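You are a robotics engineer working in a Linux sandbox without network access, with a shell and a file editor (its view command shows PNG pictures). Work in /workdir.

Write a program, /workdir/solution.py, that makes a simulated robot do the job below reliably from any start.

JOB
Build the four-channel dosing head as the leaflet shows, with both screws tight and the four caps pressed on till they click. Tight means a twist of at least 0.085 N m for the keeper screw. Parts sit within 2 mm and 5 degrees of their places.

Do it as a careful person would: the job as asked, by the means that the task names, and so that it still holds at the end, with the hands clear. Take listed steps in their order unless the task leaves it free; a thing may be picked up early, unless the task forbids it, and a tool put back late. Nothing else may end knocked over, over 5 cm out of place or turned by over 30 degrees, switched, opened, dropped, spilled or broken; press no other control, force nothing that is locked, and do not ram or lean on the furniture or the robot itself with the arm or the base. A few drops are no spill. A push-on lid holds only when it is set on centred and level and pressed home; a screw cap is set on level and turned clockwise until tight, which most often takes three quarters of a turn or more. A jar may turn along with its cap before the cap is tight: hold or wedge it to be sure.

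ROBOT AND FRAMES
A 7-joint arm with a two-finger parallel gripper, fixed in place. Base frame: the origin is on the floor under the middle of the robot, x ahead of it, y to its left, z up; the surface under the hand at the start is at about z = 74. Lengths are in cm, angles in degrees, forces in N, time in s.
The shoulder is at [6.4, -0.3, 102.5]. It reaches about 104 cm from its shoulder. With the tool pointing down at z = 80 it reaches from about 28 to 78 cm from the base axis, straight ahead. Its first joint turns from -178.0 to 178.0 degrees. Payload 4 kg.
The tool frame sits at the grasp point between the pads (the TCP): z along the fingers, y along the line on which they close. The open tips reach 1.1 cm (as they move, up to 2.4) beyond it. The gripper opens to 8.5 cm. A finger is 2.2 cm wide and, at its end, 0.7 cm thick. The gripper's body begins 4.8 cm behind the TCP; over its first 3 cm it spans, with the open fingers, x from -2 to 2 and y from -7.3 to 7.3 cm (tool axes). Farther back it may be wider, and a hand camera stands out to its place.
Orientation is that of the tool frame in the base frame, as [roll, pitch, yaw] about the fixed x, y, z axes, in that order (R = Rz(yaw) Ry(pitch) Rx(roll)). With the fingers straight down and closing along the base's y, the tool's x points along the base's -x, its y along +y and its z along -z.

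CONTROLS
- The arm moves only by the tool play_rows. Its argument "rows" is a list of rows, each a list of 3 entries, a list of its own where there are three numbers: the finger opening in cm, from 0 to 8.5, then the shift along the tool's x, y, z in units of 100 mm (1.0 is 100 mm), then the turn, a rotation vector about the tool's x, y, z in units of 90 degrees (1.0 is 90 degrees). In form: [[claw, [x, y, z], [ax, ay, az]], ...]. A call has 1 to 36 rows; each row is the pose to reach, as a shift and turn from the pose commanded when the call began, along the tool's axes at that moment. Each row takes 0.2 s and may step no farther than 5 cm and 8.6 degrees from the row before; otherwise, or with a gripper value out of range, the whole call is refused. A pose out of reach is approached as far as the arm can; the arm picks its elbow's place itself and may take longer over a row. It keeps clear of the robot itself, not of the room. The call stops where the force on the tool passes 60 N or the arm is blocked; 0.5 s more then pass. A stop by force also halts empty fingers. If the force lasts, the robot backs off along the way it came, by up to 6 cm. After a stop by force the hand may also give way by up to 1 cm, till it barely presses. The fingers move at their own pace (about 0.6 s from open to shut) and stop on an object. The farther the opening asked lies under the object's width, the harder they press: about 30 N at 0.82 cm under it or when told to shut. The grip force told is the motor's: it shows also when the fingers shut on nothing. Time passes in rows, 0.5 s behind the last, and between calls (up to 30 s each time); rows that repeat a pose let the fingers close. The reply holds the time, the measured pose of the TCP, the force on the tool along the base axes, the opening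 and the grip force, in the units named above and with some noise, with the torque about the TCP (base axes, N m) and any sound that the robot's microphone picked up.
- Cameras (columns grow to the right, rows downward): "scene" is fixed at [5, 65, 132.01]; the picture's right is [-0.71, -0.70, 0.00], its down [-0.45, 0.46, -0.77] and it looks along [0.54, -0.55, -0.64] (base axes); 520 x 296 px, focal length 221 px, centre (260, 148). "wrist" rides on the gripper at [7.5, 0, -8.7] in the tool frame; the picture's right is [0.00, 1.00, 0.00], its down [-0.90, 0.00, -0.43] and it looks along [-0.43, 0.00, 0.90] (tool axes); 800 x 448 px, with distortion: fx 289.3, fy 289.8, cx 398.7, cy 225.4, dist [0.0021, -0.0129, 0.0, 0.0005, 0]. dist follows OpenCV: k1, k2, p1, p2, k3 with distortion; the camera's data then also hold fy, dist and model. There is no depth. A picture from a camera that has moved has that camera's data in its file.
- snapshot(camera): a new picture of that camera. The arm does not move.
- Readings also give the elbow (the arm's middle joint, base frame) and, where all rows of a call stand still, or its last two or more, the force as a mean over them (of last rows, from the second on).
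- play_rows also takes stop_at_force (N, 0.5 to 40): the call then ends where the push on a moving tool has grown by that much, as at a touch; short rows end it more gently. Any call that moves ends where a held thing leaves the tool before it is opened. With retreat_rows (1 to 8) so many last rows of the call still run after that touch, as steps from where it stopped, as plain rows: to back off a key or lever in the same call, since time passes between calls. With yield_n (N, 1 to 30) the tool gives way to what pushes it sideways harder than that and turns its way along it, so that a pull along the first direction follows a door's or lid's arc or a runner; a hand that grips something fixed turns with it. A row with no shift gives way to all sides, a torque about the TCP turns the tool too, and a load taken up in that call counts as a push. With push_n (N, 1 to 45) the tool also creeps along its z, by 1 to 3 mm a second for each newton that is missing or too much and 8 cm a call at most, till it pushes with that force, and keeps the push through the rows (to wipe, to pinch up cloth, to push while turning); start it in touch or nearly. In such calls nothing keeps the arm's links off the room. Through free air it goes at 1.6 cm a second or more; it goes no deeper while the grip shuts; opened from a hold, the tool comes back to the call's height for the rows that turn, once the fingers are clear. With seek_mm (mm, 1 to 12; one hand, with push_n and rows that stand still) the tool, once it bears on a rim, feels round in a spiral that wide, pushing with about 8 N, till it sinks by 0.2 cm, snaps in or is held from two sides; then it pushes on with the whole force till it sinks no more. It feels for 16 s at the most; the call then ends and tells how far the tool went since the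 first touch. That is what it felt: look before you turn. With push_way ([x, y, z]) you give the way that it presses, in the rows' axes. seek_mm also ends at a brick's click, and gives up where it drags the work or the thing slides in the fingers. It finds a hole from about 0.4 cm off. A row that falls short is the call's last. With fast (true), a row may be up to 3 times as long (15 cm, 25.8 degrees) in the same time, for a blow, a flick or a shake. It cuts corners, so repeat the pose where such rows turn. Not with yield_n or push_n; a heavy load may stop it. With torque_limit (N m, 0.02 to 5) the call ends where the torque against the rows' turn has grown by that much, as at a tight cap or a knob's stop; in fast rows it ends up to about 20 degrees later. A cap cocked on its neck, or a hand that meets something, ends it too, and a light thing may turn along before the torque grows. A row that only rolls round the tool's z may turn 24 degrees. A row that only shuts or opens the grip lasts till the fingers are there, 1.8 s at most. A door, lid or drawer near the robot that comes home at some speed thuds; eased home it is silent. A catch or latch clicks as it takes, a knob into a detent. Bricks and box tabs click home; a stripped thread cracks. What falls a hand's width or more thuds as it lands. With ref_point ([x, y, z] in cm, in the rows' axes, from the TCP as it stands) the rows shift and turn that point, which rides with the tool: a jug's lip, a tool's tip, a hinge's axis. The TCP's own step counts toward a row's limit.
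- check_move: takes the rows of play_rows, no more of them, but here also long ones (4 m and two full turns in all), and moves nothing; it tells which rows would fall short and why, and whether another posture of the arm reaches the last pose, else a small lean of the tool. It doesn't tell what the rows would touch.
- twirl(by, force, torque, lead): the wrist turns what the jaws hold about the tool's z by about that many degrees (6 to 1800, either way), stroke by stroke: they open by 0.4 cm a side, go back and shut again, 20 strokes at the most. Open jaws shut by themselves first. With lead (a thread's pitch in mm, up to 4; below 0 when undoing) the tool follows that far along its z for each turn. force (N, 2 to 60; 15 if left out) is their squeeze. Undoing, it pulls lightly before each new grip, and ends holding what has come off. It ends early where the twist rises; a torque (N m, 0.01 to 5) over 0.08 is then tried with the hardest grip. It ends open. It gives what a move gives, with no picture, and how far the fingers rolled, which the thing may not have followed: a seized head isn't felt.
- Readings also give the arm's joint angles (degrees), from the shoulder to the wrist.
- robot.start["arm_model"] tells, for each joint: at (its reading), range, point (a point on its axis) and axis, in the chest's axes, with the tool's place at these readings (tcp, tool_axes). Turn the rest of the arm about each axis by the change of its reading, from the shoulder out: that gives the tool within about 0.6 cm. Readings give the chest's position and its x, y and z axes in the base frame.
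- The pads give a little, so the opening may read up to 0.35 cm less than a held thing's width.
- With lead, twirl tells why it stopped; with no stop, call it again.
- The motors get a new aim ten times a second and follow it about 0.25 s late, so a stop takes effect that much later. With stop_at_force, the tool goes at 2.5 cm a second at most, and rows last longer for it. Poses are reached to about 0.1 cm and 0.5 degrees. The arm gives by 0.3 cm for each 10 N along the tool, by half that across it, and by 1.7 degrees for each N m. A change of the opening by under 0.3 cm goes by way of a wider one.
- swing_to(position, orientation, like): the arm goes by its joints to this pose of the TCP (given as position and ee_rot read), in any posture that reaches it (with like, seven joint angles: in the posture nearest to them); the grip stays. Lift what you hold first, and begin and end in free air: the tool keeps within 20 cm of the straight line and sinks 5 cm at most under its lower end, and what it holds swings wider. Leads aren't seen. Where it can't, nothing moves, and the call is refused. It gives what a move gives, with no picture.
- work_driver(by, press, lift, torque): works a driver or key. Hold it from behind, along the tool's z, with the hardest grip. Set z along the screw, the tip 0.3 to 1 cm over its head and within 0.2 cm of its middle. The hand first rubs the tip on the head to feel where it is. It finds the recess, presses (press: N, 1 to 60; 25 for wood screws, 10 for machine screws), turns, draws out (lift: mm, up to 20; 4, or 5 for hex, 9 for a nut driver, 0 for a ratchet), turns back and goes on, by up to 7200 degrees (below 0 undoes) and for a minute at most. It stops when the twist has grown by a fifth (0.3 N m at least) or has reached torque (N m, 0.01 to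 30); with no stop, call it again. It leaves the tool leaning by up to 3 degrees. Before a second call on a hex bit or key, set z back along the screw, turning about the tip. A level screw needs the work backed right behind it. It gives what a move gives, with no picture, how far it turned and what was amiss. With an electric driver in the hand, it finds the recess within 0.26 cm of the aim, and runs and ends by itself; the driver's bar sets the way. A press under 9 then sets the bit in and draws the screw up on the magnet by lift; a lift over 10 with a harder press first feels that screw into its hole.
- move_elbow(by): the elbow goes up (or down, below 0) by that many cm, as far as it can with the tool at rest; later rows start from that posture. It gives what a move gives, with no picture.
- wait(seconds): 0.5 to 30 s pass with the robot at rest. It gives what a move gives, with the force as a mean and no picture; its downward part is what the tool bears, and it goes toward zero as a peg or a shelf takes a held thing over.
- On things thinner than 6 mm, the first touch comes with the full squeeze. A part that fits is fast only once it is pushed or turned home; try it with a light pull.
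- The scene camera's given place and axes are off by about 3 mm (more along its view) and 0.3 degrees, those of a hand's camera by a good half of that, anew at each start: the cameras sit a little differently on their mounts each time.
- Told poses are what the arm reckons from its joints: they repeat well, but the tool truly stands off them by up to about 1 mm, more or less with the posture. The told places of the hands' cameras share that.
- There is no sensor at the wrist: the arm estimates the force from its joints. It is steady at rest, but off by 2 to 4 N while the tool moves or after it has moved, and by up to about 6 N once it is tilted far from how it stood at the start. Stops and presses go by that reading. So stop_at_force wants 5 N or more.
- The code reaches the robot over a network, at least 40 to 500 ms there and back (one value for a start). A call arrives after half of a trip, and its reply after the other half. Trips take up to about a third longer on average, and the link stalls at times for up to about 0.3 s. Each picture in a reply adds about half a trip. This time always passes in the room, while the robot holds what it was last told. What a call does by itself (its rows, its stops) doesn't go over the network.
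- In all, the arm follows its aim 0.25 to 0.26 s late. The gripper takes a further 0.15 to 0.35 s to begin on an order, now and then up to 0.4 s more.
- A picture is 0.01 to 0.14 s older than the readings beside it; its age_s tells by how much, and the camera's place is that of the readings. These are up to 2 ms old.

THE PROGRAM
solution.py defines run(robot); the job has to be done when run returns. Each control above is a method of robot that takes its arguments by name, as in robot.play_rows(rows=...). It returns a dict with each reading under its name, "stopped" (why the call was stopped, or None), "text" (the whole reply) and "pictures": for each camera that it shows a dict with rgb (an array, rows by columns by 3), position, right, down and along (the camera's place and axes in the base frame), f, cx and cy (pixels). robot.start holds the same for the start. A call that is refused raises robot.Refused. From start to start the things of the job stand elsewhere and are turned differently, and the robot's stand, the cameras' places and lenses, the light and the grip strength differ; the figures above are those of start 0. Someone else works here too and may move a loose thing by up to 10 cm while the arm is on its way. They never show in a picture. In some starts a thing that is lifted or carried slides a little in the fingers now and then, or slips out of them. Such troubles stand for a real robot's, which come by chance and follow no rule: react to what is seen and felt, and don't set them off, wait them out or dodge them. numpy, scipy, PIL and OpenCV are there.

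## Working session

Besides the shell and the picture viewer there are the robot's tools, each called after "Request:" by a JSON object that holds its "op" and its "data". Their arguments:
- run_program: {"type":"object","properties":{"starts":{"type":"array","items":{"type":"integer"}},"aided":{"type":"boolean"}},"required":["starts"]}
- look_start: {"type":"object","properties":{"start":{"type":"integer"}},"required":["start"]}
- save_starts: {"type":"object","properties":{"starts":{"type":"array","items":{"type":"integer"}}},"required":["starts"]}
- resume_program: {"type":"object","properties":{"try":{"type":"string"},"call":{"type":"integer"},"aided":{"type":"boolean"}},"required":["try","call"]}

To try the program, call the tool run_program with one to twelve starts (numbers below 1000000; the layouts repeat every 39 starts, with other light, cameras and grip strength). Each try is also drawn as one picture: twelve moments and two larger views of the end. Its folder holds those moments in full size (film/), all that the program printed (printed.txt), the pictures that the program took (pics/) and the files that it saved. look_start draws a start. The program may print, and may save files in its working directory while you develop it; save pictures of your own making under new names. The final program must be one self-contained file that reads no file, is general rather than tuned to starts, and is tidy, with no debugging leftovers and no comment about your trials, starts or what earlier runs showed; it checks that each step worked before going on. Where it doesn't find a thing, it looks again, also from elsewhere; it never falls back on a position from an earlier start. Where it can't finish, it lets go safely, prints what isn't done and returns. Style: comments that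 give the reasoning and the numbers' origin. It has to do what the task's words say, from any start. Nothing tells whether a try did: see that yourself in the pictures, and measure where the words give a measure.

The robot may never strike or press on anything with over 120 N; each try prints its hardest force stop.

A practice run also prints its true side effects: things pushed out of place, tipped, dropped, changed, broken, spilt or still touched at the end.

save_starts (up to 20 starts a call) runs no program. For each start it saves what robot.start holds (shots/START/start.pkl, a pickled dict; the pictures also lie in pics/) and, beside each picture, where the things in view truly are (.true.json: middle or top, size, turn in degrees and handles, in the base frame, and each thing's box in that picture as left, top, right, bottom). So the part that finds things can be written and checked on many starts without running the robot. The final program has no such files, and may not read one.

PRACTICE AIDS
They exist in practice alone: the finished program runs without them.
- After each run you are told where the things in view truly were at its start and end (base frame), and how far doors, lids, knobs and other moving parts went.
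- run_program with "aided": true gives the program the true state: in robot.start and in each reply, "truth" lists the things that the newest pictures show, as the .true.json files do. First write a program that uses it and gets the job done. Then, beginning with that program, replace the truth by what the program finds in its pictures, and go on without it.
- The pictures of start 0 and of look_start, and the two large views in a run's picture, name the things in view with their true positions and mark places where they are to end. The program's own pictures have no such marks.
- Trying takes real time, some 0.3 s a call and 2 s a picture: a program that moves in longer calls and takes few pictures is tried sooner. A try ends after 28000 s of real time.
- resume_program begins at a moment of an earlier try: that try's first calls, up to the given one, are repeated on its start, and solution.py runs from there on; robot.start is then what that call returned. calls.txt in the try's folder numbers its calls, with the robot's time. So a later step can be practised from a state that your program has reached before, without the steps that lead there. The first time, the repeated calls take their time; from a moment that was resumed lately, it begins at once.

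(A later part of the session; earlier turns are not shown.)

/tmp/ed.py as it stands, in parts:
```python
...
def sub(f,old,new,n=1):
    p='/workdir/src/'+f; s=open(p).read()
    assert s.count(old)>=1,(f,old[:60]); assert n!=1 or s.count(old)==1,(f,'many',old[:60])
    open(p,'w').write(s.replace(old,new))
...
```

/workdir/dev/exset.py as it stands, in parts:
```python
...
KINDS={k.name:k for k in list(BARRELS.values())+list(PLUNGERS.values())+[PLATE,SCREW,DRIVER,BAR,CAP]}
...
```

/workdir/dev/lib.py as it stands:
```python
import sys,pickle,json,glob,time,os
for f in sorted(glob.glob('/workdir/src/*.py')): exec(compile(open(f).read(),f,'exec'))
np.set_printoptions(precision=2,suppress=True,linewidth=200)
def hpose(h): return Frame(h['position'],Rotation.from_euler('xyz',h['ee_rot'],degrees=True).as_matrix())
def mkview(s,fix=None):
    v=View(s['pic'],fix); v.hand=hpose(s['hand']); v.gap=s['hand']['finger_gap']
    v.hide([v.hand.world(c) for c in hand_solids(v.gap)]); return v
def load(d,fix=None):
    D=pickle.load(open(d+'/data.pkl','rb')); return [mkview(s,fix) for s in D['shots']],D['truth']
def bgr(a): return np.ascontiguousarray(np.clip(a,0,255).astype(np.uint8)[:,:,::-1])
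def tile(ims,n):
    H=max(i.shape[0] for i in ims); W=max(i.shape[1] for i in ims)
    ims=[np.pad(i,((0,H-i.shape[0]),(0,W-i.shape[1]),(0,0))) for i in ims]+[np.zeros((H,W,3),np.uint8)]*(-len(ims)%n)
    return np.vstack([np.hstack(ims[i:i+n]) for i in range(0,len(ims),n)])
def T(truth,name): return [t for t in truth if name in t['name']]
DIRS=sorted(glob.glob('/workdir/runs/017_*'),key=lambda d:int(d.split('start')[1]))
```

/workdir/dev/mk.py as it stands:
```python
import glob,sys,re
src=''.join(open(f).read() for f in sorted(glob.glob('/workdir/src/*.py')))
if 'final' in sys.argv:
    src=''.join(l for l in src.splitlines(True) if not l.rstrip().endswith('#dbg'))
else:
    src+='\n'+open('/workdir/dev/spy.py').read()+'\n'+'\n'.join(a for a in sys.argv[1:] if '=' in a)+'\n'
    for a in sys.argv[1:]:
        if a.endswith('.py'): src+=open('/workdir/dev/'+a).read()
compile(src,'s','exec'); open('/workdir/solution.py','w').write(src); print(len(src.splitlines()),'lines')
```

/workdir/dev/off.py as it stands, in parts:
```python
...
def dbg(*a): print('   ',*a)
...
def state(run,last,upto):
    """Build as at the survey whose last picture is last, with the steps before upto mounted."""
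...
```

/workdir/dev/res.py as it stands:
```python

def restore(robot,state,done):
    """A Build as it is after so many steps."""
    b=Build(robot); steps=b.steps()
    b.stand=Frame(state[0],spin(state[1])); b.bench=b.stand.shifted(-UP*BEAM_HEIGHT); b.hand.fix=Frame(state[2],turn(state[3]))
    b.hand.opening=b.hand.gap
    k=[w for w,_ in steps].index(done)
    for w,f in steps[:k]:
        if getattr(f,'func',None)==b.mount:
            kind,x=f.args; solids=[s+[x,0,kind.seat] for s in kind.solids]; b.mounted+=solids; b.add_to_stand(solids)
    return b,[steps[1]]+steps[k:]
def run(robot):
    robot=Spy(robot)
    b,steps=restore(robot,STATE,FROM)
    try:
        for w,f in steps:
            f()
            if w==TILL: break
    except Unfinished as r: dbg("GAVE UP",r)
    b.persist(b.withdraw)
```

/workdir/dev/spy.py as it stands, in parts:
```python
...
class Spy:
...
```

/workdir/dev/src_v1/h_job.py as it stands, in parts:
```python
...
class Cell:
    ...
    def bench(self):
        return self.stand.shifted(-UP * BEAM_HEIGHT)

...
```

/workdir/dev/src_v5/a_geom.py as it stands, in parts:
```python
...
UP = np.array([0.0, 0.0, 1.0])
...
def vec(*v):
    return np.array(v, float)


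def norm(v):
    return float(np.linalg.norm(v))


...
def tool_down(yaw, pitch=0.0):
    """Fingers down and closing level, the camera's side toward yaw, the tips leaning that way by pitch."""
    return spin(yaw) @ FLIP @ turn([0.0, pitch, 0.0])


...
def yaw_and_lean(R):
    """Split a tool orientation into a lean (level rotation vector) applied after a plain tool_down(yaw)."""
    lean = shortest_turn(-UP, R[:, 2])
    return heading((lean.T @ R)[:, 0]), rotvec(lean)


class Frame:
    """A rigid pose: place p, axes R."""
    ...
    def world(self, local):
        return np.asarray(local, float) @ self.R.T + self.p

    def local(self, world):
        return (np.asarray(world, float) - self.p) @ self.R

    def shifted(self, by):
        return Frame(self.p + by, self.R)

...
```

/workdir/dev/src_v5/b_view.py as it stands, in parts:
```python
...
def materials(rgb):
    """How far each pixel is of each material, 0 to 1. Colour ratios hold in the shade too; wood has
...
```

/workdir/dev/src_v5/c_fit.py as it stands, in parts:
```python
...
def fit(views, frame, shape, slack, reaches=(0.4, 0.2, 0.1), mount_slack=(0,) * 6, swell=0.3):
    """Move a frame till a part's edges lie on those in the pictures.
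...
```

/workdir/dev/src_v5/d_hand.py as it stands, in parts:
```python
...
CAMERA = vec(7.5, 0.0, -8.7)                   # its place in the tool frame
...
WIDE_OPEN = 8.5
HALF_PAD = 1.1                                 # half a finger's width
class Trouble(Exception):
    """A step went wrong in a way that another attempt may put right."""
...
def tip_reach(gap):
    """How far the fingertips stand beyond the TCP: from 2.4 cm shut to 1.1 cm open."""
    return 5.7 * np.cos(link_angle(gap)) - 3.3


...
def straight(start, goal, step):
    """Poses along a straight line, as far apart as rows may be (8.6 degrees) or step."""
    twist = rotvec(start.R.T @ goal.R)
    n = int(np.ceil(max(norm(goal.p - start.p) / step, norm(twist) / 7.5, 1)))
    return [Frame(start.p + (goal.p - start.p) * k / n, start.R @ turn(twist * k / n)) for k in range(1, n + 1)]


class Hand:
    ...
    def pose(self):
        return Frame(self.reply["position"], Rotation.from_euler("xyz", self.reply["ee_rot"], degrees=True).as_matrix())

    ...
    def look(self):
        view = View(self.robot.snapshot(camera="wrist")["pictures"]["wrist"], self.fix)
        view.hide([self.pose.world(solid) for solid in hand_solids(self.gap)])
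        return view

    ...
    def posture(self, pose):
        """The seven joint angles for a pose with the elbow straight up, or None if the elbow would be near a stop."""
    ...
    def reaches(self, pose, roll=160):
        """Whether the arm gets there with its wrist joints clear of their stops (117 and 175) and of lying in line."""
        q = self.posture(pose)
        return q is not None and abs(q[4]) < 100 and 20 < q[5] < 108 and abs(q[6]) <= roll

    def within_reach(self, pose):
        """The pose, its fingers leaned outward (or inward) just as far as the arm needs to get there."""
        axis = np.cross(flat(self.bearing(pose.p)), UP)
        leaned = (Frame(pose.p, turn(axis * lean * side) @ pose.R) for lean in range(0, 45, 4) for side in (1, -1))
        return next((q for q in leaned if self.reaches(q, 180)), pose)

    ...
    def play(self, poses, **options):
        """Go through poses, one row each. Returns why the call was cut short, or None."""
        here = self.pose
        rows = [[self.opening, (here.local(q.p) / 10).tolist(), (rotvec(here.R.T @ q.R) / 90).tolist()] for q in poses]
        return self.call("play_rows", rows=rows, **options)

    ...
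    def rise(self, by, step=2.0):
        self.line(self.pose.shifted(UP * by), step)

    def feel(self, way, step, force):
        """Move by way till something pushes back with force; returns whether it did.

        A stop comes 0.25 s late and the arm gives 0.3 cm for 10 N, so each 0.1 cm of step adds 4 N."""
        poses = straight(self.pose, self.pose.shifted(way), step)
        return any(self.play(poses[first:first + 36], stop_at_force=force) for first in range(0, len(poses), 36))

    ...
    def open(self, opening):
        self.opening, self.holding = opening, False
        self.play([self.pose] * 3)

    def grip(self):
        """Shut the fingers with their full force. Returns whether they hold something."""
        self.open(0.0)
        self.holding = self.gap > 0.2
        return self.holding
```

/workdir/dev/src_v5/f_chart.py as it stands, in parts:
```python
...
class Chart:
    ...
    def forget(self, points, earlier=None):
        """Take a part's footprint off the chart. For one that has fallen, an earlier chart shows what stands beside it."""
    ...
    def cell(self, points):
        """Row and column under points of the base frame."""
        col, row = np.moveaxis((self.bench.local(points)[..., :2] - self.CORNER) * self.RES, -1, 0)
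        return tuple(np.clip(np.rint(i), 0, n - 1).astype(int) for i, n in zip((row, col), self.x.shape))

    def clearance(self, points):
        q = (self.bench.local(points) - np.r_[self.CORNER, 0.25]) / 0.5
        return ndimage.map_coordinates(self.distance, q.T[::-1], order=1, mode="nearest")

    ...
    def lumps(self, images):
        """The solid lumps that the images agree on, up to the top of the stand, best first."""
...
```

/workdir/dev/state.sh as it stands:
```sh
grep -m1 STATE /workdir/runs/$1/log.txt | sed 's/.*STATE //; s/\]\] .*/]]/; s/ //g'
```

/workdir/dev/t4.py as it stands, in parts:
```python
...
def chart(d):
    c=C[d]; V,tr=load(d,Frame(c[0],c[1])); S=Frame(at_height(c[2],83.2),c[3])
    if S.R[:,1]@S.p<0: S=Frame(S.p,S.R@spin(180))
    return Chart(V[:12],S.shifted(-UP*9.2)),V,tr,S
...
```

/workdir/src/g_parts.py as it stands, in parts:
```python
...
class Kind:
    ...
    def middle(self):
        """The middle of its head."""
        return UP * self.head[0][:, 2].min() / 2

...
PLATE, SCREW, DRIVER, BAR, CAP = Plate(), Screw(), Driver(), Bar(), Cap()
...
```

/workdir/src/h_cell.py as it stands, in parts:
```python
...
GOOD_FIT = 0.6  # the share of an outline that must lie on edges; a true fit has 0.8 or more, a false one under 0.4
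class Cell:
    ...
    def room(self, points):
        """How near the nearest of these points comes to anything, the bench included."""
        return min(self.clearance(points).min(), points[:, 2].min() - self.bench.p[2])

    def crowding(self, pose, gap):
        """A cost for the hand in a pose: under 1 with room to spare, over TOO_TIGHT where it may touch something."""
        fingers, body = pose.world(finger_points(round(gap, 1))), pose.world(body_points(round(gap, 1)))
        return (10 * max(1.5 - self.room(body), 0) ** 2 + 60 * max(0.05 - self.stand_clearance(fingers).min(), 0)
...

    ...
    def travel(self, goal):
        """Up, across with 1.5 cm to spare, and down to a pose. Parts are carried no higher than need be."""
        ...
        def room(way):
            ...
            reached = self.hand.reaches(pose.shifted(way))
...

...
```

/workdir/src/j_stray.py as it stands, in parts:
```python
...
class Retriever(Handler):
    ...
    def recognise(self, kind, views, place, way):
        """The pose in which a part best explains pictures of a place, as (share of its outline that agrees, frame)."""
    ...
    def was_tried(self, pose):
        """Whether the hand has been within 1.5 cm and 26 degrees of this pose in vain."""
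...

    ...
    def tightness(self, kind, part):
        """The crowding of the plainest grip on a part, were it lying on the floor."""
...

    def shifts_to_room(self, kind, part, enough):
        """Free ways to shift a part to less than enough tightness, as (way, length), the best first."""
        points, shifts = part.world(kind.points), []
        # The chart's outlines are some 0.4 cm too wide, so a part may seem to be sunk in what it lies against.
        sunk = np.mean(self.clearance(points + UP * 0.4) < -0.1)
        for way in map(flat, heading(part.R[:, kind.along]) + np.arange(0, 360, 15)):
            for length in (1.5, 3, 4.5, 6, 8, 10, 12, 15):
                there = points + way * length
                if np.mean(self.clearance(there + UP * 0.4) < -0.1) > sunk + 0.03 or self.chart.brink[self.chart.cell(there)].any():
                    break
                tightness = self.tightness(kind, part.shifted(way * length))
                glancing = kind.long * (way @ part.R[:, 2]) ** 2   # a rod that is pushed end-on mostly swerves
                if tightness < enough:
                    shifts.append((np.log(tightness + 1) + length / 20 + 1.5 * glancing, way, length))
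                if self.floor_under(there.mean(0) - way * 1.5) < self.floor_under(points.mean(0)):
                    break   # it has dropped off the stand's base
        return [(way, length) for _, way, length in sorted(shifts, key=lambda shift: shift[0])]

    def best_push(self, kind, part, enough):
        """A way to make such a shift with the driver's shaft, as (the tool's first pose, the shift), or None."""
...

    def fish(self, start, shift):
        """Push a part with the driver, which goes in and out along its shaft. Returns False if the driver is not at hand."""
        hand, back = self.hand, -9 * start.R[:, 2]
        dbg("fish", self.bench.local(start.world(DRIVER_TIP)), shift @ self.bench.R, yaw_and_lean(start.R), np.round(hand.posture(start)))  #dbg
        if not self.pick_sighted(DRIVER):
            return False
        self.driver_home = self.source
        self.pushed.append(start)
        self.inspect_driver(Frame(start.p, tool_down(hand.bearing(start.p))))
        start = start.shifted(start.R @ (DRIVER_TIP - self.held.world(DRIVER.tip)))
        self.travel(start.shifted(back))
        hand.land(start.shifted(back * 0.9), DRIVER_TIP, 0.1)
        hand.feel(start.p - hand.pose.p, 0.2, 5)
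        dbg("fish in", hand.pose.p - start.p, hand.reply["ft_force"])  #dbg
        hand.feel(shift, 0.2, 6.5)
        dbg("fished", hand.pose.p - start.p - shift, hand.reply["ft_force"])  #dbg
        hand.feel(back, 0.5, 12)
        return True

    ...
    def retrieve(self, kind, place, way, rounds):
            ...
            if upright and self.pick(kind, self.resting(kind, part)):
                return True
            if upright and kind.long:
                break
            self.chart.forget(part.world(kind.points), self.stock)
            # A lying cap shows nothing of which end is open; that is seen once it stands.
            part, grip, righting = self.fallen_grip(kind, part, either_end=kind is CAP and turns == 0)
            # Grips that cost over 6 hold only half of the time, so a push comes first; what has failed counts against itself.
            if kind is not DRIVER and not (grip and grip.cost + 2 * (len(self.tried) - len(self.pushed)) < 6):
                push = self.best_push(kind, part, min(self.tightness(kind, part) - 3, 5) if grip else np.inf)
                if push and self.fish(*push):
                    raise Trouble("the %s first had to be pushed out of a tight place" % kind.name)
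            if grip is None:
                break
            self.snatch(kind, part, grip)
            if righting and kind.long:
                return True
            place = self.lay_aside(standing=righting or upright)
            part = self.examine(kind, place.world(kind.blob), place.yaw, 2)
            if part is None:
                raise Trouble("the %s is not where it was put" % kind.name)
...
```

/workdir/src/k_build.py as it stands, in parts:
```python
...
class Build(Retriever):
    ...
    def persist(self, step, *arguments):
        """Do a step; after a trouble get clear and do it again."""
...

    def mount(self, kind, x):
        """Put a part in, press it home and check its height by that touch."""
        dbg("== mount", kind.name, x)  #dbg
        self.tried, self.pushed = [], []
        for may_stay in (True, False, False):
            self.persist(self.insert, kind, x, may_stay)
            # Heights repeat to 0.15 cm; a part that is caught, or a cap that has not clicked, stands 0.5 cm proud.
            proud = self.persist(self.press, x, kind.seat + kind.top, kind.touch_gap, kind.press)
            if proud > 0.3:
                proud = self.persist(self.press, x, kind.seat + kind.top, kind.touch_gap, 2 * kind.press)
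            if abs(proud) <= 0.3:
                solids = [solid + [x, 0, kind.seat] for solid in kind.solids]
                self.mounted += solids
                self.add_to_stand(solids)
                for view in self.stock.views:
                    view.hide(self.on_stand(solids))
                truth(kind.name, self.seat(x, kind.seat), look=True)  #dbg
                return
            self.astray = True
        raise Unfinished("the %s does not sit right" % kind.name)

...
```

```bash
cd /workdir; grep -n "== mount keeper" -A60 runs/028_start110/log.txt | cut -c1-190 | head -64; cat dev/crop.py; cat dev/off.py; cat dev/t32.py
```

```text
34: 291 c105 p25  == mount keeper plate 0
35- 291 c105 p25  grip (180, 0, 0.0) 0.26120413405670406
36- 302 c108 p26  above 0.96 [14.59 48.71 74.79] [ -0.2   1.3 -23.4] 
37- 310 c113 p27  gripped 2.99 [-0.   -0.    1.81] [2.5, 0.4, -0.5]
38- 311 c114 p27  yaw 0 0.16
39- 316 c115 p27     > play_rows heard: thud / stopped in row 19: the held thing left the tool; the commanded pose is now the measured one
40- 317 c116 p27  TROUBLE the part slipped out of the fingers [38.32 45.79 95.01] [40.7, 40.9, -27.1, 69.2, 17.8, 73.4, 70.9]
41- 351 c134 p35  leads [([50.5, 61.1, 76.1], 1.0), ([41.2, 66.8, 87.8], 0.6), ([42.5, 65.5, 88.8], 0.5), ([58.3, 50.2, 88.9], 0.48)] 0
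42- 351 c134 p35       ALL set()
43- 373 c140 p38  examined 0.83 3 [50.64 61.56 74.58] [-0.01  0.    1.  ] [0.8  0.83 0.54 0.74 0.68]
44- 373 c140 p38  grip None None
45- 373 c140 p38  snatch 13.2 (-47.1885938577712, array([21.3,  3.1,  0. ])) 3.25 [ 6.5  0.  -0.3] [ 0.32 -2.18  5.58] [ 41.  69.   0.  42. -21.  58. -79.]
46- 412 c144 p38  touched [-0.06  0.09  0.54]
47- 416 c146 p38  TROUBLE the fingers missed the keeper plate [56.14 56.38 77.57] [42.0, 69.3, 3.2, 41.1, -24.2, 60.1, -77.6]
48- 451 c164 p46  leads [([50.5, 61.2, 76.1], 1.0), ([41.3, 66.8, 88.1], 0.61), ([58.3, 50.0, 88.9], 0.48), ([58.2, 49.9, 90.2], 0.47)] 0
49- 451 c164 p46       ALL set()
50- 475 c170 p49  examined 0.75 3 [50.68 61.52 74.66] [0. 0. 1.] [0.75 0.75 0.5  0.67 0.  ]
51- 475 c170 p49  grip None None
52- 475 c170 p49  snatch 11.74 (133.4105609121937, array([26.4 ,  7.93,  0.  ])) 3.25 [ 6.5  0.  -0.3] [ 0.8  -2.66  5.32] [ 38.  71.   0.  41. -30.  61. 108.]
53- 511 c174 p49  touched [-0.08  0.07  0.33]
54- 514 c176 p49  TROUBLE the fingers missed the keeper plate [56.03 56.42 77.37] [31.1, 72.9, -25.3, 40.3, -1.7, 58.3, 97.4]
55- 549 c194 p57  leads [([50.3, 61.2, 76.1], 1.0), ([41.1, 66.8, 88.0], 0.6), ([52.9, 66.0, 79.9], 0.54), ([52.4, 67.6, 77.7], 0.51)] 0
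56- 549 c194 p57       ALL set()
57- 576 c200 p60  examined 0.89 3 [50.54 61.53 74.55] [-0.  0.  1.] [0.88 0.89 0.42 0.81 0.45]
58- 576 c200 p60  grip None None
59- 576 c200 p60  snatch 7.41 (-46.633602119356034, array([21.27,  3.31,  0.  ])) 3.33 [ 0.   0.  -0.3] [ 0.34 -2.18  5.58] [ 46.  68.   0.  45. -21.  55. -83.]
60- 622 c204 p60  touched [ 0.01 -0.13  0.46]
61- 625 c206 p60  TROUBLE the fingers missed the keeper plate [51.   60.26 77.43] [49.4, 67.2, 8.8, 46.5, -30.1, 56.1, -78.7]
62- 661 c224 p68  leads [([50.3, 61.2, 76.1], 1.0), ([41.1, 66.8, 87.9], 0.6), ([42.5, 65.5, 88.8], 0.5), ([53.0, 65.9, 80.2], 0.49)] 0
63- 661 c224 p68       ALL set()
64- 688 c230 p71  examined 0.91 3 [50.55 61.49 74.54] [0. 0. 1.] [0.91 0.91 0.42 0.83 0.42]
65- 688 c230 p71  grip None None
66- 688 c230 p71  snatch 7.53 (-31.24209236923429, array([ -2.18, -27.48,   0.  ])) 3.33 [ 0.   0.  -0.3] [-2.77  0.22  5.32] [  65.   72.    0.   40.   29.   62. -109.]
67- 738 c235 p71  TROUBLE the fingers missed the keeper plate [49.41 61.78 77.13] [75.0, 72.8, 34.1, 42.0, -7.7, 58.0, -94.4]
68- 775 c253 p79  leads [([51.1, 62.2, 76.1], 1.0), ([41.8, 67.5, 88.1], 0.6), ([53.2, 68.2, 78.2], 0.54), ([52.0, 68.3, 80.2], 0.51)] 0
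69- 775 c253 p79       ALL set()
70- 802 c259 p82  examined 0.9 3 [51.53 62.55 74.52] [0. 0. 1.] [0.9  0.85 0.47 0.79 0.64]
71- 802 c259 p82  grip None None
72- 847 c265 p85  examined 0.0 3 [45.52 38.85 83.85] [0. 0. 1.] [ 0.    0.    0.   -0.08 -0.08]
73- 902 c272 p88  examined 0.12 3 [43.6  65.89 74.58] [ 0. -0.  1.] [ 0.01  0.07  0.12  0.02 -0.07]
74- 952 c279 p91  examined 0.07 3 [52.54 66.4  75.47] [ 0.05 -1.    0.  ] [0.   0.07 0.05 0.   0.  ]
75-1014 c296 p99  leads [] 0
76-1014 c296 p99       ALL set()
77-1014 c296 p99  grip None None
78-1057 c313 p107 leads [] 0
79-1057 c313 p107      ALL set()
80-1057 c313 p107 grip None None
81-1057 c313 p107 GAVE UP no keeper plate can be found that the hand could take
from lib import *
def shot(run,n):
    d=glob.glob('/workdir/runs/%s'%run)[0]
    s=[json.loads(l) for l in open(d+'/shots.jsonl')][n-1]
    f=sorted(glob.glob(d+'/pics/*_wrist.png'),key=lambda f:int(os.path.basename(f).split('_')[0]))[n][:-4]; pic=json.load(open(f+'.json')); pic['rgb']=cv2.imread(f+'.png')[:,:,::-1]
    s['pic']=pic; return s
if __name__=='__main__':
    ims=[]; full='full' in sys.argv
    for a in sys.argv[1:]:
        if ':' not in a: continue
        run,ns=a.split(':')
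        for n in ns.split(','):
            im=bgr(balanced(shot(run,int(n))['pic']['rgb'].astype(np.float32)))
            ims.append(im if full else cv2.resize(im[150:330,340:460],None,fx=2.5,fy=2.5,interpolation=cv2.INTER_CUBIC))
    cv2.imwrite('/workdir/v/a.png',tile(ims,2 if full else 5))
from crop import *
def dbg(*a): print('   ',*a)
def truth(*a,**k): pass
def alltruth(*a): pass
import lib; lib.dbg=dbg; lib.truth=truth; lib.alltruth=alltruth
class Fake:
    Refused=KeyError
    start={'chest position':np.array([0,0,102.49]),'arm_model':{'point':[[6.0,0,0]]},'position':[40,20,110],'ee_rot':[180,0,0],'finger_gap':8.5,'joint angles':[0]*7}
def state(run,last,upto):
    """Build as at the survey whose last picture is last, with the steps before upto mounted."""
    st=eval(os.popen('sh state.sh '+run).read())
    b=Build(Fake); b.stand=Frame(st[0],spin(st[1])); b.bench=b.stand.shifted(-UP*BEAM_HEIGHT); b.hand.fix=Frame(st[2],turn(st[3]))
    for w,f in b.steps():
        if w==upto: break
        if getattr(f,'func',None)==b.mount:
            kind,x=f.args; solids=[s+[x,0,kind.seat] for s in kind.solids]; b.mounted+=solids; b.add_to_stand(solids)
    b.view=lambda n: mkview(shot(run,n),b.hand.fix)
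    b.chart=Chart([b.view(n) for n in range(last-7,last+1)],b.bench,b.on_stand(GANTRY+b.mounted))
    return b
from exset import *
import multiprocessing as mp
cases=[(119,[37.22,27.16,74.78],[0.48,-0.87,0.08]),(136,[38.8,27.97,74.62],[0.66,-0.74,0.1]),(151,[37.76,28.7,74.47],[0.64,-0.77,0.07]),(166,[33.93,26.34,74.87],[0.48,-0.88,0.06])]
def one(c):
    last,p,ax=c; run='027_start104'
    b=state(run,last,'plunger 1'); kind=KINDS['blue plunger']; part=Frame(p,lying(heading(ax),kind.rise)); b.chart.forget(part.world(kind.points),state(run,99,'plunger 1').chart)
    b.destination=b.seat(-4.5,kind.seat)
    s='%s %d now %.0f'%(b.bench.local(part.p).round(1),wrap(heading(ax)-b.stand.yaw),b.tightness(kind,part))
    _,g,r=b.fallen_grip(kind,part,False)
    s+=' grip %s'%((round(g.cost,1),g.point,np.round(yaw_and_lean(g.pose.R)[0]-b.stand.yaw),yaw_and_lean(g.pose.R)[1].round(),round(b.crowding(g.pose,g.opening),1)),) if g else ' none'
    r=b.best_push(kind,part,5 if g else np.inf); s+=' push %s %s lean %d'%(b.bench.local(r[0].world(DRIVER_TIP)).round(1),(r[1]@b.stand.R).round(1),angle(r[0].R[:,2],-UP)) if r else ' nopush'
    im=(np.minimum(b.chart.height/3,1)*200).astype(np.uint8); im=cv2.cvtColor(im,cv2.COLOR_GRAY2BGR); im[b.chart.brink,0]=255; im[b.chart.cell(part.world(kind.points))]=(0,200,255)
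    cv2.imwrite('/workdir/v/c%d.png'%last,cv2.resize(im[30:150,120:280][::-1],None,fx=4,fy=4,interpolation=cv2.INTER_NEAREST))
    return s
if __name__=='__main__':
    with mp.Pool(2) as P:
        for s in P.imap(one,cases): print(s)
    cv2.imwrite('/workdir/v/a.png',tile([cv2.imread('/workdir/v/c%d.png'%c[0]) for c in cases],2))
```

```bash
cd /workdir; cat src/f_chart.py
```

```text
# ---------------------------------------------------------------- the survey of the bench
Lump = collections.namedtuple("Lump", "vote place way size")


class Chart:
    """What many pictures agree on, in a grid of cells over the bench.

    A point of a part shows that part's material in every picture; a point in the air does so in a few at most."""
    RES = 4                                   # cells a cm
    CORNER = vec(-50, -28)                    # in the bench frame, which lies under the stand's
    SIZE = vec(100, 68)
    LEVELS = np.arange(0.25, 11.5, 0.5)       # up to the driver's handle, the highest loose thing

    def __init__(self, views, bench, on_stand):
        """on_stand: the solids of the stand's upper part and of what is mounted on it, in the base frame."""
        self.views, self.bench = views, bench
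        self.x, self.y = np.meshgrid(*[c + np.arange(s * self.RES + 1) / self.RES for c, s in zip(self.CORNER, self.SIZE)])
        self.points = bench.world(np.dstack([self.x, self.y, 0 * self.x]))
        self.past_stand = [view.free & view.outside(on_stand) for view in views]
        shares = [materials(view.rgb) for view in views]
        votes = self.vote([np.dstack(list(share.values())) for share in shares], self.LEVELS)
        self.votes = {name: votes[..., i] for i, name in enumerate(shares[0])}
        self.bare = self.votes["wood"][0] > 0.3
        self.gone = np.zeros_like(self.bare)
        self._find_obstacles()

    def vote(self, images, levels):
        """The mean of what each view's image shows at each cell of each level."""
        weight = np.full((len(levels),) + self.x.shape + (1,), 1e-3, np.float32)
        total = np.zeros(weight.shape[:-1] + images[0].shape[2:], np.float32)
        for view, image, past_stand in zip(self.views, images, self.past_stand):
            for k, z in enumerate(levels):
                uv, rays = view.pixel(self.points + UP * z), self.points + UP * z - view.cam.p
                seen = view.lookup(past_stand if z < BEAM_HEIGHT else view.free, uv, cv2.INTER_NEAREST)
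                # Steep views count most: in them one thing seldom hides another.
                steep = (seen * (rays[..., 2] ** 2 / (rays ** 2).sum(-1)) ** 2).astype(np.float32)[..., None]
                total[k] += view.lookup(image.astype(np.float32), uv, cv2.INTER_LINEAR) * steep
                weight[k] += steep
        return total / weight * (weight > 0.3)

    def _disc(self, radius):
        n = int(radius * self.RES)
        return (np.hypot(*np.mgrid[-n:n + 1, -n:n + 1]) <= radius * self.RES).astype(np.uint8)

    def _wider_than(self, mask, width):
        return cv2.morphologyEx(mask.astype(np.uint8), cv2.MORPH_OPEN, self._disc(width / 2)) > 0

    def _find_obstacles(self):
        """Give each footprint a height by its width, and reckon every point's distance from the result."""
        covered = cv2.morphologyEx((~self.bare).astype(np.uint8), cv2.MORPH_CLOSE, self._disc(0.3)) > 0
        wide = self._wider_than(covered, 4.6)
        stand = (np.abs(self.x) < 11) & (np.abs(self.y) < 6)   # it is known better than the chart can show it
        # Only the leaflet and the floor are wider than the stand's base, or run out of the chart.
        vast = self._wider_than(np.pad(covered, 14 * self.RES, constant_values=True), 13)
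        vast = vast[14 * self.RES:-14 * self.RES, 14 * self.RES:-14 * self.RES]
        vast = ndimage.binary_dilation(vast, iterations=3 * self.RES, mask=self._wider_than(covered, 2.0))
        self.open_bench = ~ndimage.binary_dilation(vast, iterations=3) & ~stand
        self.brink = ndimage.binary_dilation(vast, iterations=4 * self.RES)   # nothing is pushed so near the bench's edge
        height = np.where(wide, 5.0, 2.2 * (covered & ~self.gone))   # holders; loose parts and their rests
        painted = sum(self.votes[name] for name in ("yellow", "blue", "green")) > 0.6
        tops = (painted * (self.LEVELS[:, None, None] + 1.0)).max(0) * ~self.gone
        height = np.maximum(height, tops) * self.open_bench
        # The leaflet leans away from the robot at 60 degrees and is 27 cm high.
        leaflet = vast & (self.y > 5)
        self.height = np.maximum(height, leaflet * np.minimum(np.cumsum(leaflet, 0) / self.RES * 1.8 + 0.5, 27))
        air = np.arange(0.25, 32, 0.5)[:, None, None] > ndimage.maximum_filter(self.height, 2)[::2, ::2]
        self.distance = (ndimage.distance_transform_edt(air, sampling=0.5) - 0.25).astype(np.float32)
        self.elbow_room = ndimage.distance_transform_edt((self.height == 0) & self.open_bench) / self.RES

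    def forget(self, points, earlier=None):
        """Take a part's footprint off the chart. For one that has fallen, an earlier chart shows what stands beside it."""
        def footprint(points, margin):
            mask = np.zeros_like(self.gone)
            mask[self.cell(points)] = True
            return ndimage.binary_dilation(mask, self._disc(margin))

        own = True
        if earlier:
            own = (earlier.height == 0) | footprint(points, 0)
            self.bare |= footprint(points[points[:, 2] < self.bench.p[2] + 2], 0.3) & own
        self.gone |= footprint(points, 0.8) & own
        self._find_obstacles()

    def cell(self, points):
        """Row and column under points of the base frame."""
        col, row = np.moveaxis((self.bench.local(points)[..., :2] - self.CORNER) * self.RES, -1, 0)
        return tuple(np.clip(np.rint(i), 0, n - 1).astype(int) for i, n in zip((row, col), self.x.shape))

    def clearance(self, points):
        q = (self.bench.local(points) - np.r_[self.CORNER, 0.25]) / 0.5
        return ndimage.map_coordinates(self.distance, q.T[::-1], order=1, mode="nearest")

    def _peaks(self, score, least):
        top = ndimage.maximum_filter(score, size=2 * self.RES + 1)
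        rows, cols = np.nonzero((score >= top) & (score > least) & self.open_bench)
        return sorted(zip(rows, cols), key=lambda cell: -score[cell])

    def _mean(self, image, kernel):
        return cv2.filter2D(image, -1, (kernel / kernel.sum()).astype(np.float32))

    def blobs(self, material):
        """The middles of compact painted things, at any height."""
        smooth = ndimage.gaussian_filter(self.votes[material], (0.8, 1.4, 1.4))
        found = []
        for cell in self._peaks(smooth.max(0), 0.5):
            column = smooth[(slice(None),) + cell]
            core = np.maximum(column - 0.8 * column.max(), 0)
            found.append(self.points[cell] + UP * (core @ self.LEVELS / core.sum()))
        return found

    def lumps(self, images):
        """The solid lumps that the images agree on, up to the top of the stand, best first."""
        levels = np.arange(0.25, BEAM_HEIGHT + ROD_TOP + 1, 0.5)
        votes = ndimage.gaussian_filter(self.vote([image[..., None] for image in images], levels)[..., 0], (0.4, 0.7, 0.7))
        labels, _ = ndimage.label(votes > 0.45)
        found = []
        for number, box in enumerate(ndimage.find_objects(labels), 1):
            part = votes[box] * (labels[box] == number)
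            k, row, col = np.nonzero(part > 0.8 * part.max())
            places = self.points[row + box[1].start, col + box[2].start] + UP * levels[k + box[0].start, None]
            middle = np.average(places, axis=0, weights=part[k, row, col])
            way = np.linalg.svd((places - middle)[:, :2], full_matrices=False)[2][0]
            found.append(Lump(float(part.max()), middle, heading(way), np.ptp(places[:, :2] @ way)))
        return sorted(found, key=lambda lump: -lump.vote)

    def spots(self, material, z, radius):
        """Small round things that stand by themselves, as (point at height z, how much black is at their foot)."""
        votes = self.votes[material][int(z / 0.5)]
        around = self._disc(radius + 1.2).astype(int)
        core = self._disc(radius + 0.45)
        around -= np.pad(core, (len(around) - len(core)) // 2)
        score = ndimage.gaussian_filter(self._mean(votes, self._disc(radius - 0.15)) - 2 * self._mean(votes, around), 0.7)
        black = self._mean(self.votes["black"][1], self._disc(0.7))
        return [(self.points[cell] + UP * z, black[cell]) for cell in self._peaks(score, 0.3)]

    def slab(self, material, length, width, heights):
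        """The best place for a box of one material with none of it round about, as (score, frame)."""
        n = int((length / 2 + 2) * self.RES)
        rows, cols = np.mgrid[-n:n + 1, -n:n + 1] / self.RES
        best = (0.0, None)
        for yaw in range(0, 180, 3):
            way = flat(yaw)
            out = np.maximum(np.abs(cols * way[0] + rows * way[1]) - length / 2, np.abs(rows * way[0] - cols * way[1]) - width / 2)
            inside, margin = out < 0, (out > 0) & (out < 1.2)
            kernel = (inside / inside.sum() - margin / margin.sum()).astype(np.float32)
            for z in heights:
                score = cv2.filter2D(self.votes[material][int(z / 0.5)], -1, kernel) * self.open_bench
                cell = np.unravel_index(score.argmax(), score.shape)
                if score[cell] > best[0]:
                    best = (float(score[cell]), Frame(self.points[cell] + UP * z, self.bench.R @ spin(yaw)))
        return best
```

```bash
cd /workdir/dev; python crop.py 028_start110:36,37,38,82 full
```

```text
(no output)
```

View /workdir/v/a.png

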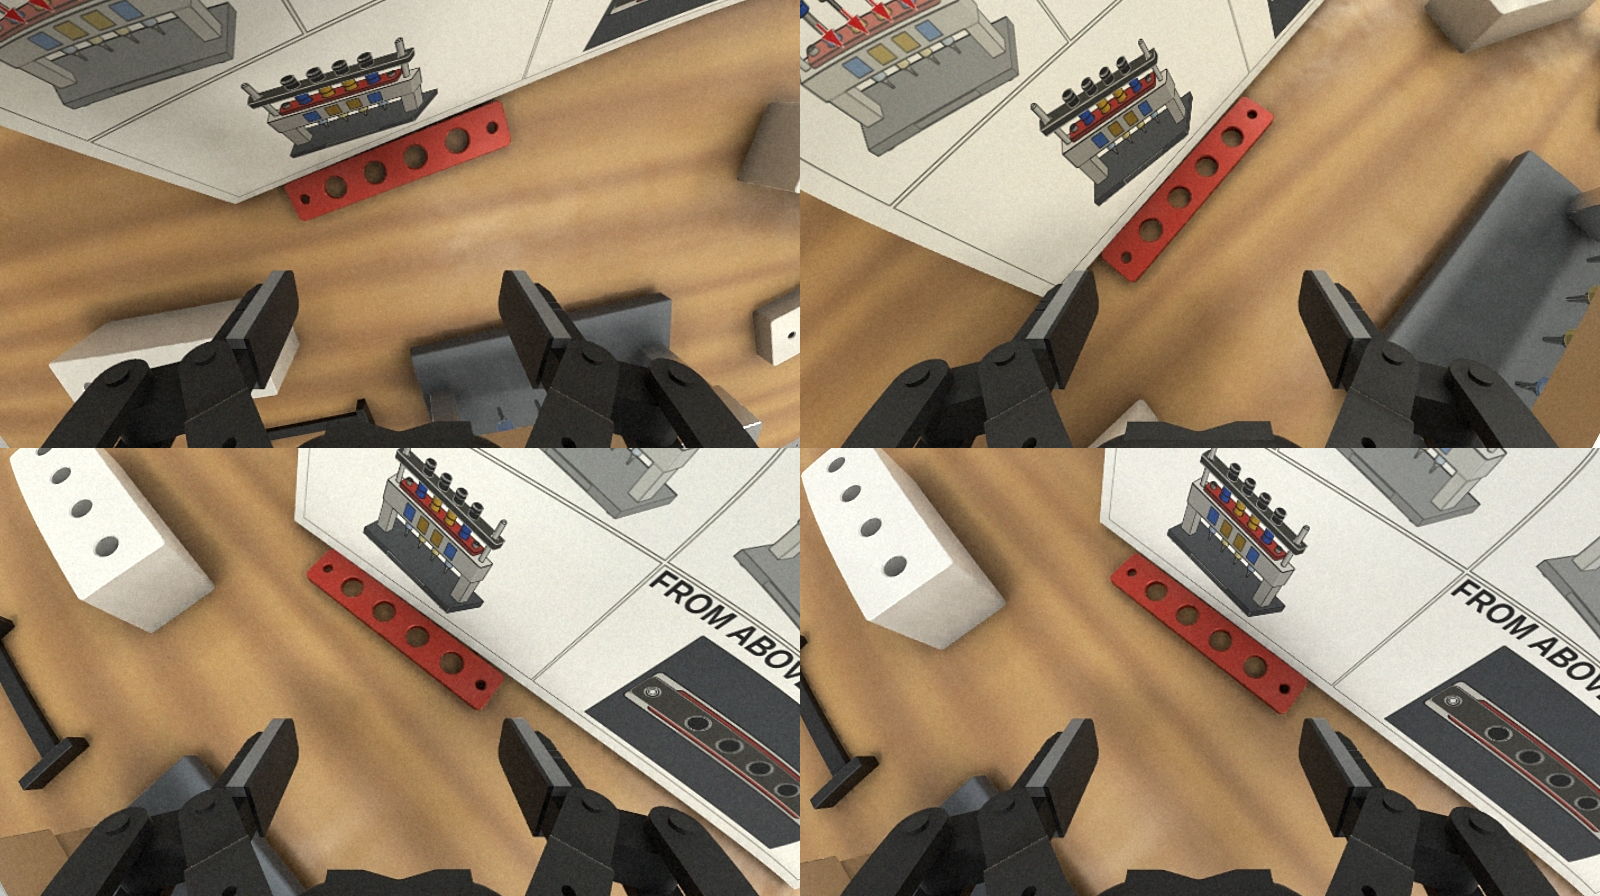

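```bash
cd /workdir; rm -rf dev/src_v6; cp -r src dev/src_v6; cat /tmp/ed.py; grep -n "brink" -r src dev/*.py | cut -c1-120; cat src/a_geom.py | sed -n 1,120p
```

```text
import re
def sub(f,old,new,n=1):
    p='/workdir/src/'+f; s=open(p).read()
    assert s.count(old)>=1,(f,old[:60]); assert n!=1 or s.count(old)==1,(f,'many',old[:60])
    open(p,'w').write(s.replace(old,new))
def between(f,a,b,new):
    p='/workdir/src/'+f; s=open(p).read()
    assert s.count(a)==1,(f,a,s.count(a)); i=s.index(a); j=s.index(b,i+1) if b else len(s)
    open(p,'w').write(s[:i]+new+s[j:])
src/j_stray.py:226:                if np.mean(self.clearance(there + UP * 0.4) < -0.1) > sunk + 0.03 or self.chart.brink
src/f_chart.py:60:        self.brink = ndimage.binary_dilation(vast, iterations=4 * self.RES)   # nothing is pushed so n
dev/t23.py:19:        im=(np.minimum(b.chart.height/3,1)*200).astype(np.uint8); im=cv2.cvtColor(im,cv2.COLOR_GRAY2BGR); 
dev/t32.py:12:    im=(np.minimum(b.chart.height/3,1)*200).astype(np.uint8); im=cv2.cvtColor(im,cv2.COLOR_GRAY2BGR); im[b
"""Builds the four-channel dosing head in the leaflet's order: barrels, keeper plate, screws, plungers, drive bar, caps.

The hand camera finds the stand, charts the bench and measures each part from close by before it is taken. Every
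part is felt into its place, pressed home and checked by its height; the screws are checked by twist and height.
A part that has slipped or been moved is looked for again and, if it lies, set upright.

Lengths are in cm, angles in degrees, forces in N."""
import collections
import functools
import itertools

import cv2
import numpy as np
from scipy import ndimage
from scipy.spatial.transform import Rotation

# ---------------------------------------------------------------- geometry
UP = np.array([0.0, 0.0, 1.0])
FLIP = np.diag([1.0, -1.0, -1.0])   # tool pointing down, its x along the base's x


def vec(*v):
    return np.array(v, float)


def norm(v):
    return float(np.linalg.norm(v))


def unit(v):
    return np.asarray(v, float) / norm(v)


def wrap(angle):
    return (angle + 180.0) % 360.0 - 180.0


def turn(rotvec):
    """Rotation matrix of a rotation vector in degrees."""
    return Rotation.from_rotvec(rotvec, degrees=True).as_matrix()


def rotvec(R):
    return Rotation.from_matrix(R).as_rotvec(degrees=True)


def spin(yaw):
    return turn([0.0, 0.0, yaw])


def heading(v):
    return float(np.degrees(np.arctan2(v[1], v[0])))


def flat(yaw):
    """Level unit vector with this heading."""
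    return vec(np.cos(np.radians(yaw)), np.sin(np.radians(yaw)), 0.0)


def at_height(p, z):
    return vec(p[0], p[1], z)


def angle(a, b):
    return float(np.degrees(np.arctan2(norm(np.cross(a, b)), np.dot(a, b))))


def shortest_turn(a, b):
    """The smallest rotation that takes direction a to direction b."""
    axis = np.cross(a, b)
    if norm(axis) < 1e-9:
        return np.eye(3)
    return turn(unit(axis) * angle(a, b))


def tool_down(yaw, pitch=0.0):
    """Fingers down and closing level, the camera's side toward yaw, the tips leaning that way by pitch."""
    return spin(yaw) @ FLIP @ turn([0.0, pitch, 0.0])


def lying(yaw, rise=0.0):
    """A part on its side: its top toward yaw and raised by rise, its x level."""
    return spin(yaw + 90) @ turn([90 - rise, 0.0, 0.0])


def grid(*ranges):
    return np.array(list(itertools.product(*ranges)), float)


def yaw_and_lean(R):
    """Split a tool orientation into a lean (level rotation vector) applied after a plain tool_down(yaw)."""
    lean = shortest_turn(-UP, R[:, 2])
    return heading((lean.T @ R)[:, 0]), rotvec(lean)


class Frame:
    """A rigid pose: place p, axes R."""

    def __init__(self, p, R=None):
        self.p = np.array(p, float)
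        self.R = np.eye(3) if R is None else np.array(R, float)

    def __matmul__(self, other):
        return Frame(self.p + self.R @ other.p, self.R @ other.R)

    def inverse(self):
        return Frame(-self.R.T @ self.p, self.R.T)

    def world(self, local):
        return np.asarray(local, float) @ self.R.T + self.p

    def local(self, world):
        return (np.asarray(world, float) - self.p) @ self.R

    def shifted(self, by):
        return Frame(self.p + by, self.R)

    @property
    def yaw(self):
        return heading(self.R[:, 0])
```

```bash
cd /workdir; python - <<'E'
exec(open('/tmp/ed.py').read())
sub('f_chart.py',"""        self.brink = ndimage.binary_dilation(vast, iterations=4 * self.RES)   # nothing is pushed so near the bench's edge
""","""        self.brink = np.maximum(4 - ndimage.distance_transform_edt(~vast) / self.RES, 0)   # grows over the last 4 cm to an edge
""")
sub('j_stray.py',"""        points, shifts = part.world(kind.points), []
        # The chart's outlines are some 0.4 cm too wide, so a part may seem to be sunk in what it lies against.
        sunk = np.mean(self.clearance(points + UP * 0.4) < -0.1)
""","""        points, shifts = part.world(kind.points), []

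        def perils(points):
            \"\"\"The share of the points that are sunk in something, and how near they are to the bench's edge.\"\"\"
            return vec(np.mean(self.clearance(points + UP * 0.4) < -0.1), self.chart.brink[self.chart.cell(points)].mean())

        # The chart's outlines are some 0.4 cm too wide, so a part may seem to be sunk in what it lies against.
        allowed = perils(points) + 0.03
""")
sub('j_stray.py',"""                if np.mean(self.clearance(there + UP * 0.4) < -0.1) > sunk + 0.03 or self.chart.brink[self.chart.cell(there)].any():
""","""                if (perils(there) > allowed).any():
""")
sub('j_stray.py',"""    def fish(self, start, shift):
""","""    def best_drag(self, kind, part, enough):
        \"\"\"A way to make such a shift with the shut fingertips on a slab's face, as best_push gives it.\"\"\"
        if kind.along != 0 or abs(part.R[2, 2]) < 0.98:
            return None
        for (way, length), point, pitch, yaw in itertools.product(
                self.shifts_to_room(kind, part, enough), part.world(kind.holds), (0, 12, -12, 25, -25, 40), range(0, 360, 30)):
            R = tool_down(yaw, pitch)
            start = Frame(point + UP * kind.length / 2 - R @ vec(-np.sign(pitch) * HALF_PAD, 0, tip_reach(0)), R)
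            poses = [start.shifted(way * along + UP * z) for z in (0, 4, 8) for along in (0, length / 2, length)]
            if not self.was_tried(start) and all(self.hand.reaches(q) and self.crowding(q, 0.0) < 3 for q in poses):
                return start, way * length
        return None

    def drag(self, start, shift):
        \"\"\"Draw a slab along under the fingertips: they cling to it better than it does to the bench.\"\"\"
        hand = self.hand
        dbg("drag", self.bench.local(start.p), shift @ self.bench.R, yaw_and_lean(start.R), np.round(hand.posture(start)))  #dbg
        self.pushed.append(start)
        hand.opening = 0.0
        self.travel(start.shifted(UP * 1.5))
        if hand.feel(-UP * 2.0, 0.08, 5):
            dbg("drag from", hand.pose.p - start.p, hand.reply["ft_force"])  #dbg
            hand.play(straight(hand.pose, hand.pose.shifted(shift), 0.45), push_n=6, push_way=(-hand.pose.R[2]).tolist())
            dbg("dragged", hand.pose.p - start.p - shift, hand.reply["ft_force"])  #dbg
        hand.rise(2.0, 0.5)

    def shift_out(self, kind, part, enough):
        \"\"\"Drag or push a part to where there is more room. Returns whether that could be tried.\"\"\"
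        drag = self.best_drag(kind, part, enough)
        if drag:
            self.drag(*drag)
            return True
        push = kind is not DRIVER and self.best_push(kind, part, enough)
        return bool(push) and self.fish(*push)

    def fish(self, start, shift):
""")
sub('j_stray.py',"""            if kind is not DRIVER and not (grip and grip.cost + 2 * (len(self.tried) - len(self.pushed)) < 6):
                push = self.best_push(kind, part, min(self.tightness(kind, part) - 3, 5) if grip else np.inf)
                if push and self.fish(*push):
                    raise Trouble("the %s first had to be pushed out of a tight place" % kind.name)
""","""            good = grip and grip.cost + 2 * (len(self.tried) - len(self.pushed)) < 6
            if not good and self.shift_out(kind, part, min(self.tightness(kind, part) - 3, 5) if grip else np.inf):
                raise Trouble("the %s first had to be shifted out of a tight place" % kind.name)
""")
sub('k_build.py',"""            if abs(proud) <= 0.3:
""","""            if abs(proud) <= 0.3 and (kind is not SCREW or self.persist(self.screw_stands, x)):
""")
sub('k_build.py',"""    def mount(self, kind, x):
""","""    def screw_stands(self, x):
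        \"\"\"A screw that leans in the plate's hole is hardly higher than an upright one, but its head is off the middle.\"\"\"
        hand, seat = self.hand, self.seat(x, SCREW.seat)
        hand.opening = WIDE_OPEN
        self.travel(hand.within_reach(Frame(seat.p + UP * 18 - hand.pose.R @ CAMERA, hand.pose.R)))
        view = hand.look()
        head, agree = fit([view], seat, SCREW.shape, (0.3, 0.3, 0, 0, 0, 0), (0.35, 0.2, 0.12))
        dbg("stands", round(agree, 2), seat.local(head.p))  #dbg
        return agree > GOOD_FIT and norm(head.p - seat.p) < 0.35   # upright heads show within 0.2 cm of it

    def mount(self, kind, x):
""")
E
cat > dev/t35.py <<'E'
from exset import *
import time
run='028_start110'
b=state(run,35,'keeper plate'); kind=KINDS['keeper plate']
m,part=b.recognise(kind,[b.view(n) for n in (36,37,38)],vec(50.5,61.1,76.1),-40); print(m,part.p,part.yaw)
b.chart.forget(part.world(kind.points),state(run,13,'barrel 1').chart)
t=time.time(); print(b.tightness(kind,part),[(np.round(w@b.stand.R,1),l) for w,l in b.shifts_to_room(kind,part,5)[:5]],time.time()-t)
r=b.best_drag(kind,part,5); print(r and (b.bench.local(r[0].p),r[1]@b.stand.R,yaw_and_lean(r[0].R),b.hand.posture(r[0])),time.time()-t)
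E
python dev/mk.py; cd dev; cat lib.py | head -20; python t35.py
```

```text
2343 lines
import sys,pickle,json,glob,time,os
for f in sorted(glob.glob('/workdir/src/*.py')): exec(compile(open(f).read(),f,'exec'))
np.set_printoptions(precision=2,suppress=True,linewidth=200)
def hpose(h): return Frame(h['position'],Rotation.from_euler('xyz',h['ee_rot'],degrees=True).as_matrix())
def mkview(s,fix=None):
    v=View(s['pic'],fix); v.hand=hpose(s['hand']); v.gap=s['hand']['finger_gap']
    v.hide([v.hand.world(c) for c in hand_solids(v.gap)]); return v
def load(d,fix=None):
    D=pickle.load(open(d+'/data.pkl','rb')); return [mkview(s,fix) for s in D['shots']],D['truth']
def bgr(a): return np.ascontiguousarray(np.clip(a,0,255).astype(np.uint8)[:,:,::-1])
def tile(ims,n):
    H=max(i.shape[0] for i in ims); W=max(i.shape[1] for i in ims)
    ims=[np.pad(i,((0,H-i.shape[0]),(0,W-i.shape[1]),(0,0))) for i in ims]+[np.zeros((H,W,3),np.uint8)]*(-len(ims)%n)
    return np.vstack([np.hstack(ims[i:i+n]) for i in range(0,len(ims),n)])
def T(truth,name): return [t for t in truth if name in t['name']]
DIRS=sorted(glob.glob('/workdir/runs/017_*'),key=lambda d:int(d.split('start')[1]))
0.8291666666666666 [50.64 61.56 74.58] -39.09677254392568
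44.10778102614559 [(array([-0.4, -0.9,  0. ]), 4.5), (array([-0.2, -1. ,  0. ]), 4.5), (array([ 0.1, -1. ,  0. ]), 4.5), (array([ 0.4, -0.9,  0. ]), 4.5), (array([ 0.6, -0.8,  0. ]), 4.5)] 0.2612886428833008
(array([-7.6 , 20.75,  3.21]), array([-1.86, -4.1 ,  0.  ]), (0.0, array([  0., -25.,   0.])), [62.875672121862465, np.float64(70.83593726055103), 0.0, np.float64(39.7087972419216), 25.714673951053765, 60.10018912865724, -74.0231536316969]) 0.5302484035491943
```

```bash
cd /workdir; cat > dev/resp.py <<'E'

def run(robot):
    robot=Spy(robot)
    b,steps=restore(robot,STATE,FROM)
    steps[0][1]()
    real=b.leads
    def leads(kind,compare):
        ch=b.chart; sh=[materials(v.rgb)[kind.material] for v in ch.views]
        L=[l for l in ch.lumps(sh) if l.place[2]<77][:1]; dbg('lead',L); return L,[]
    b.leads=leads; b.astray=True
    try: steps[1][1]()
    except Unfinished as r: dbg("GAVE UP",r)
    b.persist(b.withdraw)
E
python dev/mk.py res.py resp.py "STATE=$(sh dev/state.sh 028_start110)" "FROM='keeper plate'" "TILL=''"
```

```text
2378 lines
```

Request:
{"op": "resume_program", "data": {"try": "028_start110", "call": 116}}

```text
start 110: the program ran to its end; ended at 638 s after 93 calls; force stops 0; side effects: none; picture: runs/029_start110/film.png
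truly, at the start (base frame, cm): wide syringe barrel middle [30.8, 67.3, 78.2], turned -49.0 degrees; wide plunger middle [68.5, 31.2, 78.6], turned -68.0 degrees; narrow syringe barrel middle [25.8, 73.0, 78.2], turned -49.0 degrees; narrow syringe barrel middle [28.3, 70.1, 78.2], turned -49.0 degrees; wide syringe barrel middle [33.4, 64.4, 78.2], turned -49.0 degrees; wide plunger middle [70.0, 27.6, 78.6], turned -68.0 degrees; keeper plate middle [14.5, 48.7, 74.3], turned -24.0 degrees; drive bar middle [39.2, 30.2, 75.7], turned -49.0 degrees; retaining cap middle [71.2, 7.7, 74.7], turned 108.0 degrees; retaining cap middle [21.8, 43.5, 74.7], turned 163.0 degrees; retaining cap middle [37.7, 19.2, 74.7], turned 128.0 degrees; retaining cap middle [32.0, 24.9, 74.7], turned -161.0 degrees; keeper screw middle [42.4, 19.4, 75.0], turned -147.0 degrees; plate rest middle [24.4, 56.2, 74.6], turned -45.0 degrees
truly, at the end (base frame, cm): wide syringe barrel middle [44.6, 38.2, 81.0], turned -139.0 degrees; wide plunger middle [68.5, 31.2, 78.6], turned -68.0 degrees; narrow syringe barrel middle [40.4, 42.4, 81.0], turned 26.0 degrees; narrow plunger middle [65.6, 38.2, 78.6], turned -68.0 degrees; narrow syringe barrel middle [42.4, 40.4, 81.0], turned -104.0 degrees; wide syringe barrel middle [38.2, 44.6, 81.0], turned -63.0 degrees; wide plunger middle [70.0, 27.6, 78.6], turned -68.0 degrees; keeper plate middle [50.6, 61.5, 74.3], turned -39.0 degrees; drive bar middle [39.2, 30.2, 75.7], turned -49.0 degrees; leaflet middle [64.9, 64.5, 87.3], turned -39.0 degrees; head stand middle [41.4, 41.4, 81.8], turned -45.0 degrees; barrel holder middle [29.6, 68.7, 76.5], turned -49.0 degrees; plunger holder middle [67.8, 32.9, 75.9], turned -68.0 degrees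; plate rest middle [39.2, 30.2, 74.6], turned -49.0 degrees; plate rest middle [24.4, 56.2, 74.6], turned -45.0 degrees; green hex driver middle [62.3, 20.7, 79.7], turned 58.0 degrees
```

```bash
cd /workdir; cut -c1-200 runs/029_start110/log.txt | head -30
```

```text
 350 c17  p8   == mount keeper plate 0
 382 c34  p16  lead [Lump(vote=0.9995384812355042, place=array([50.5 , 61.13, 76.02]), way=-38.9883088283318, size=np.float64(15.473930613016451))]
 403 c40  p19  examined 0.83 3 [50.65 61.56 74.58] [-0.01  0.    1.  ] [0.79 0.83 0.44 0.76 0.  ]
 403 c40  p19  grip None None
 448 c46  p22  examined 0.0 3 [45.62 38.82 83.61] [0. 0. 1.] [ 0.    0.    0.   -0.08  0.  ]
 502 c63  p30  lead [Lump(vote=0.9995288252830505, place=array([50.14, 61.1 , 76.26]), way=-38.66378877767787, size=np.float64(15.455457194113784))]
 522 c69  p33  examined 0.81 3 [50.64 61.57 74.57] [-0.01  0.    1.  ] [0.79 0.81 0.56 0.75 0.57]
 522 c69  p33  grip None None
 583 c86  p41  lead [Lump(vote=0.999599039554596, place=array([50.56, 61.19, 76.48]), way=-38.821264778633996, size=np.float64(15.546256031188493))]
 604 c92  p44  examined 0.85 3 [50.63 61.57 74.6 ] [-0.01  0.    1.  ] [0.82 0.85 0.51 0.66 0.77]
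 604 c92  p44  grip None None
 604 c92  p44  GAVE UP no keeper plate can be found that the hand could take
```

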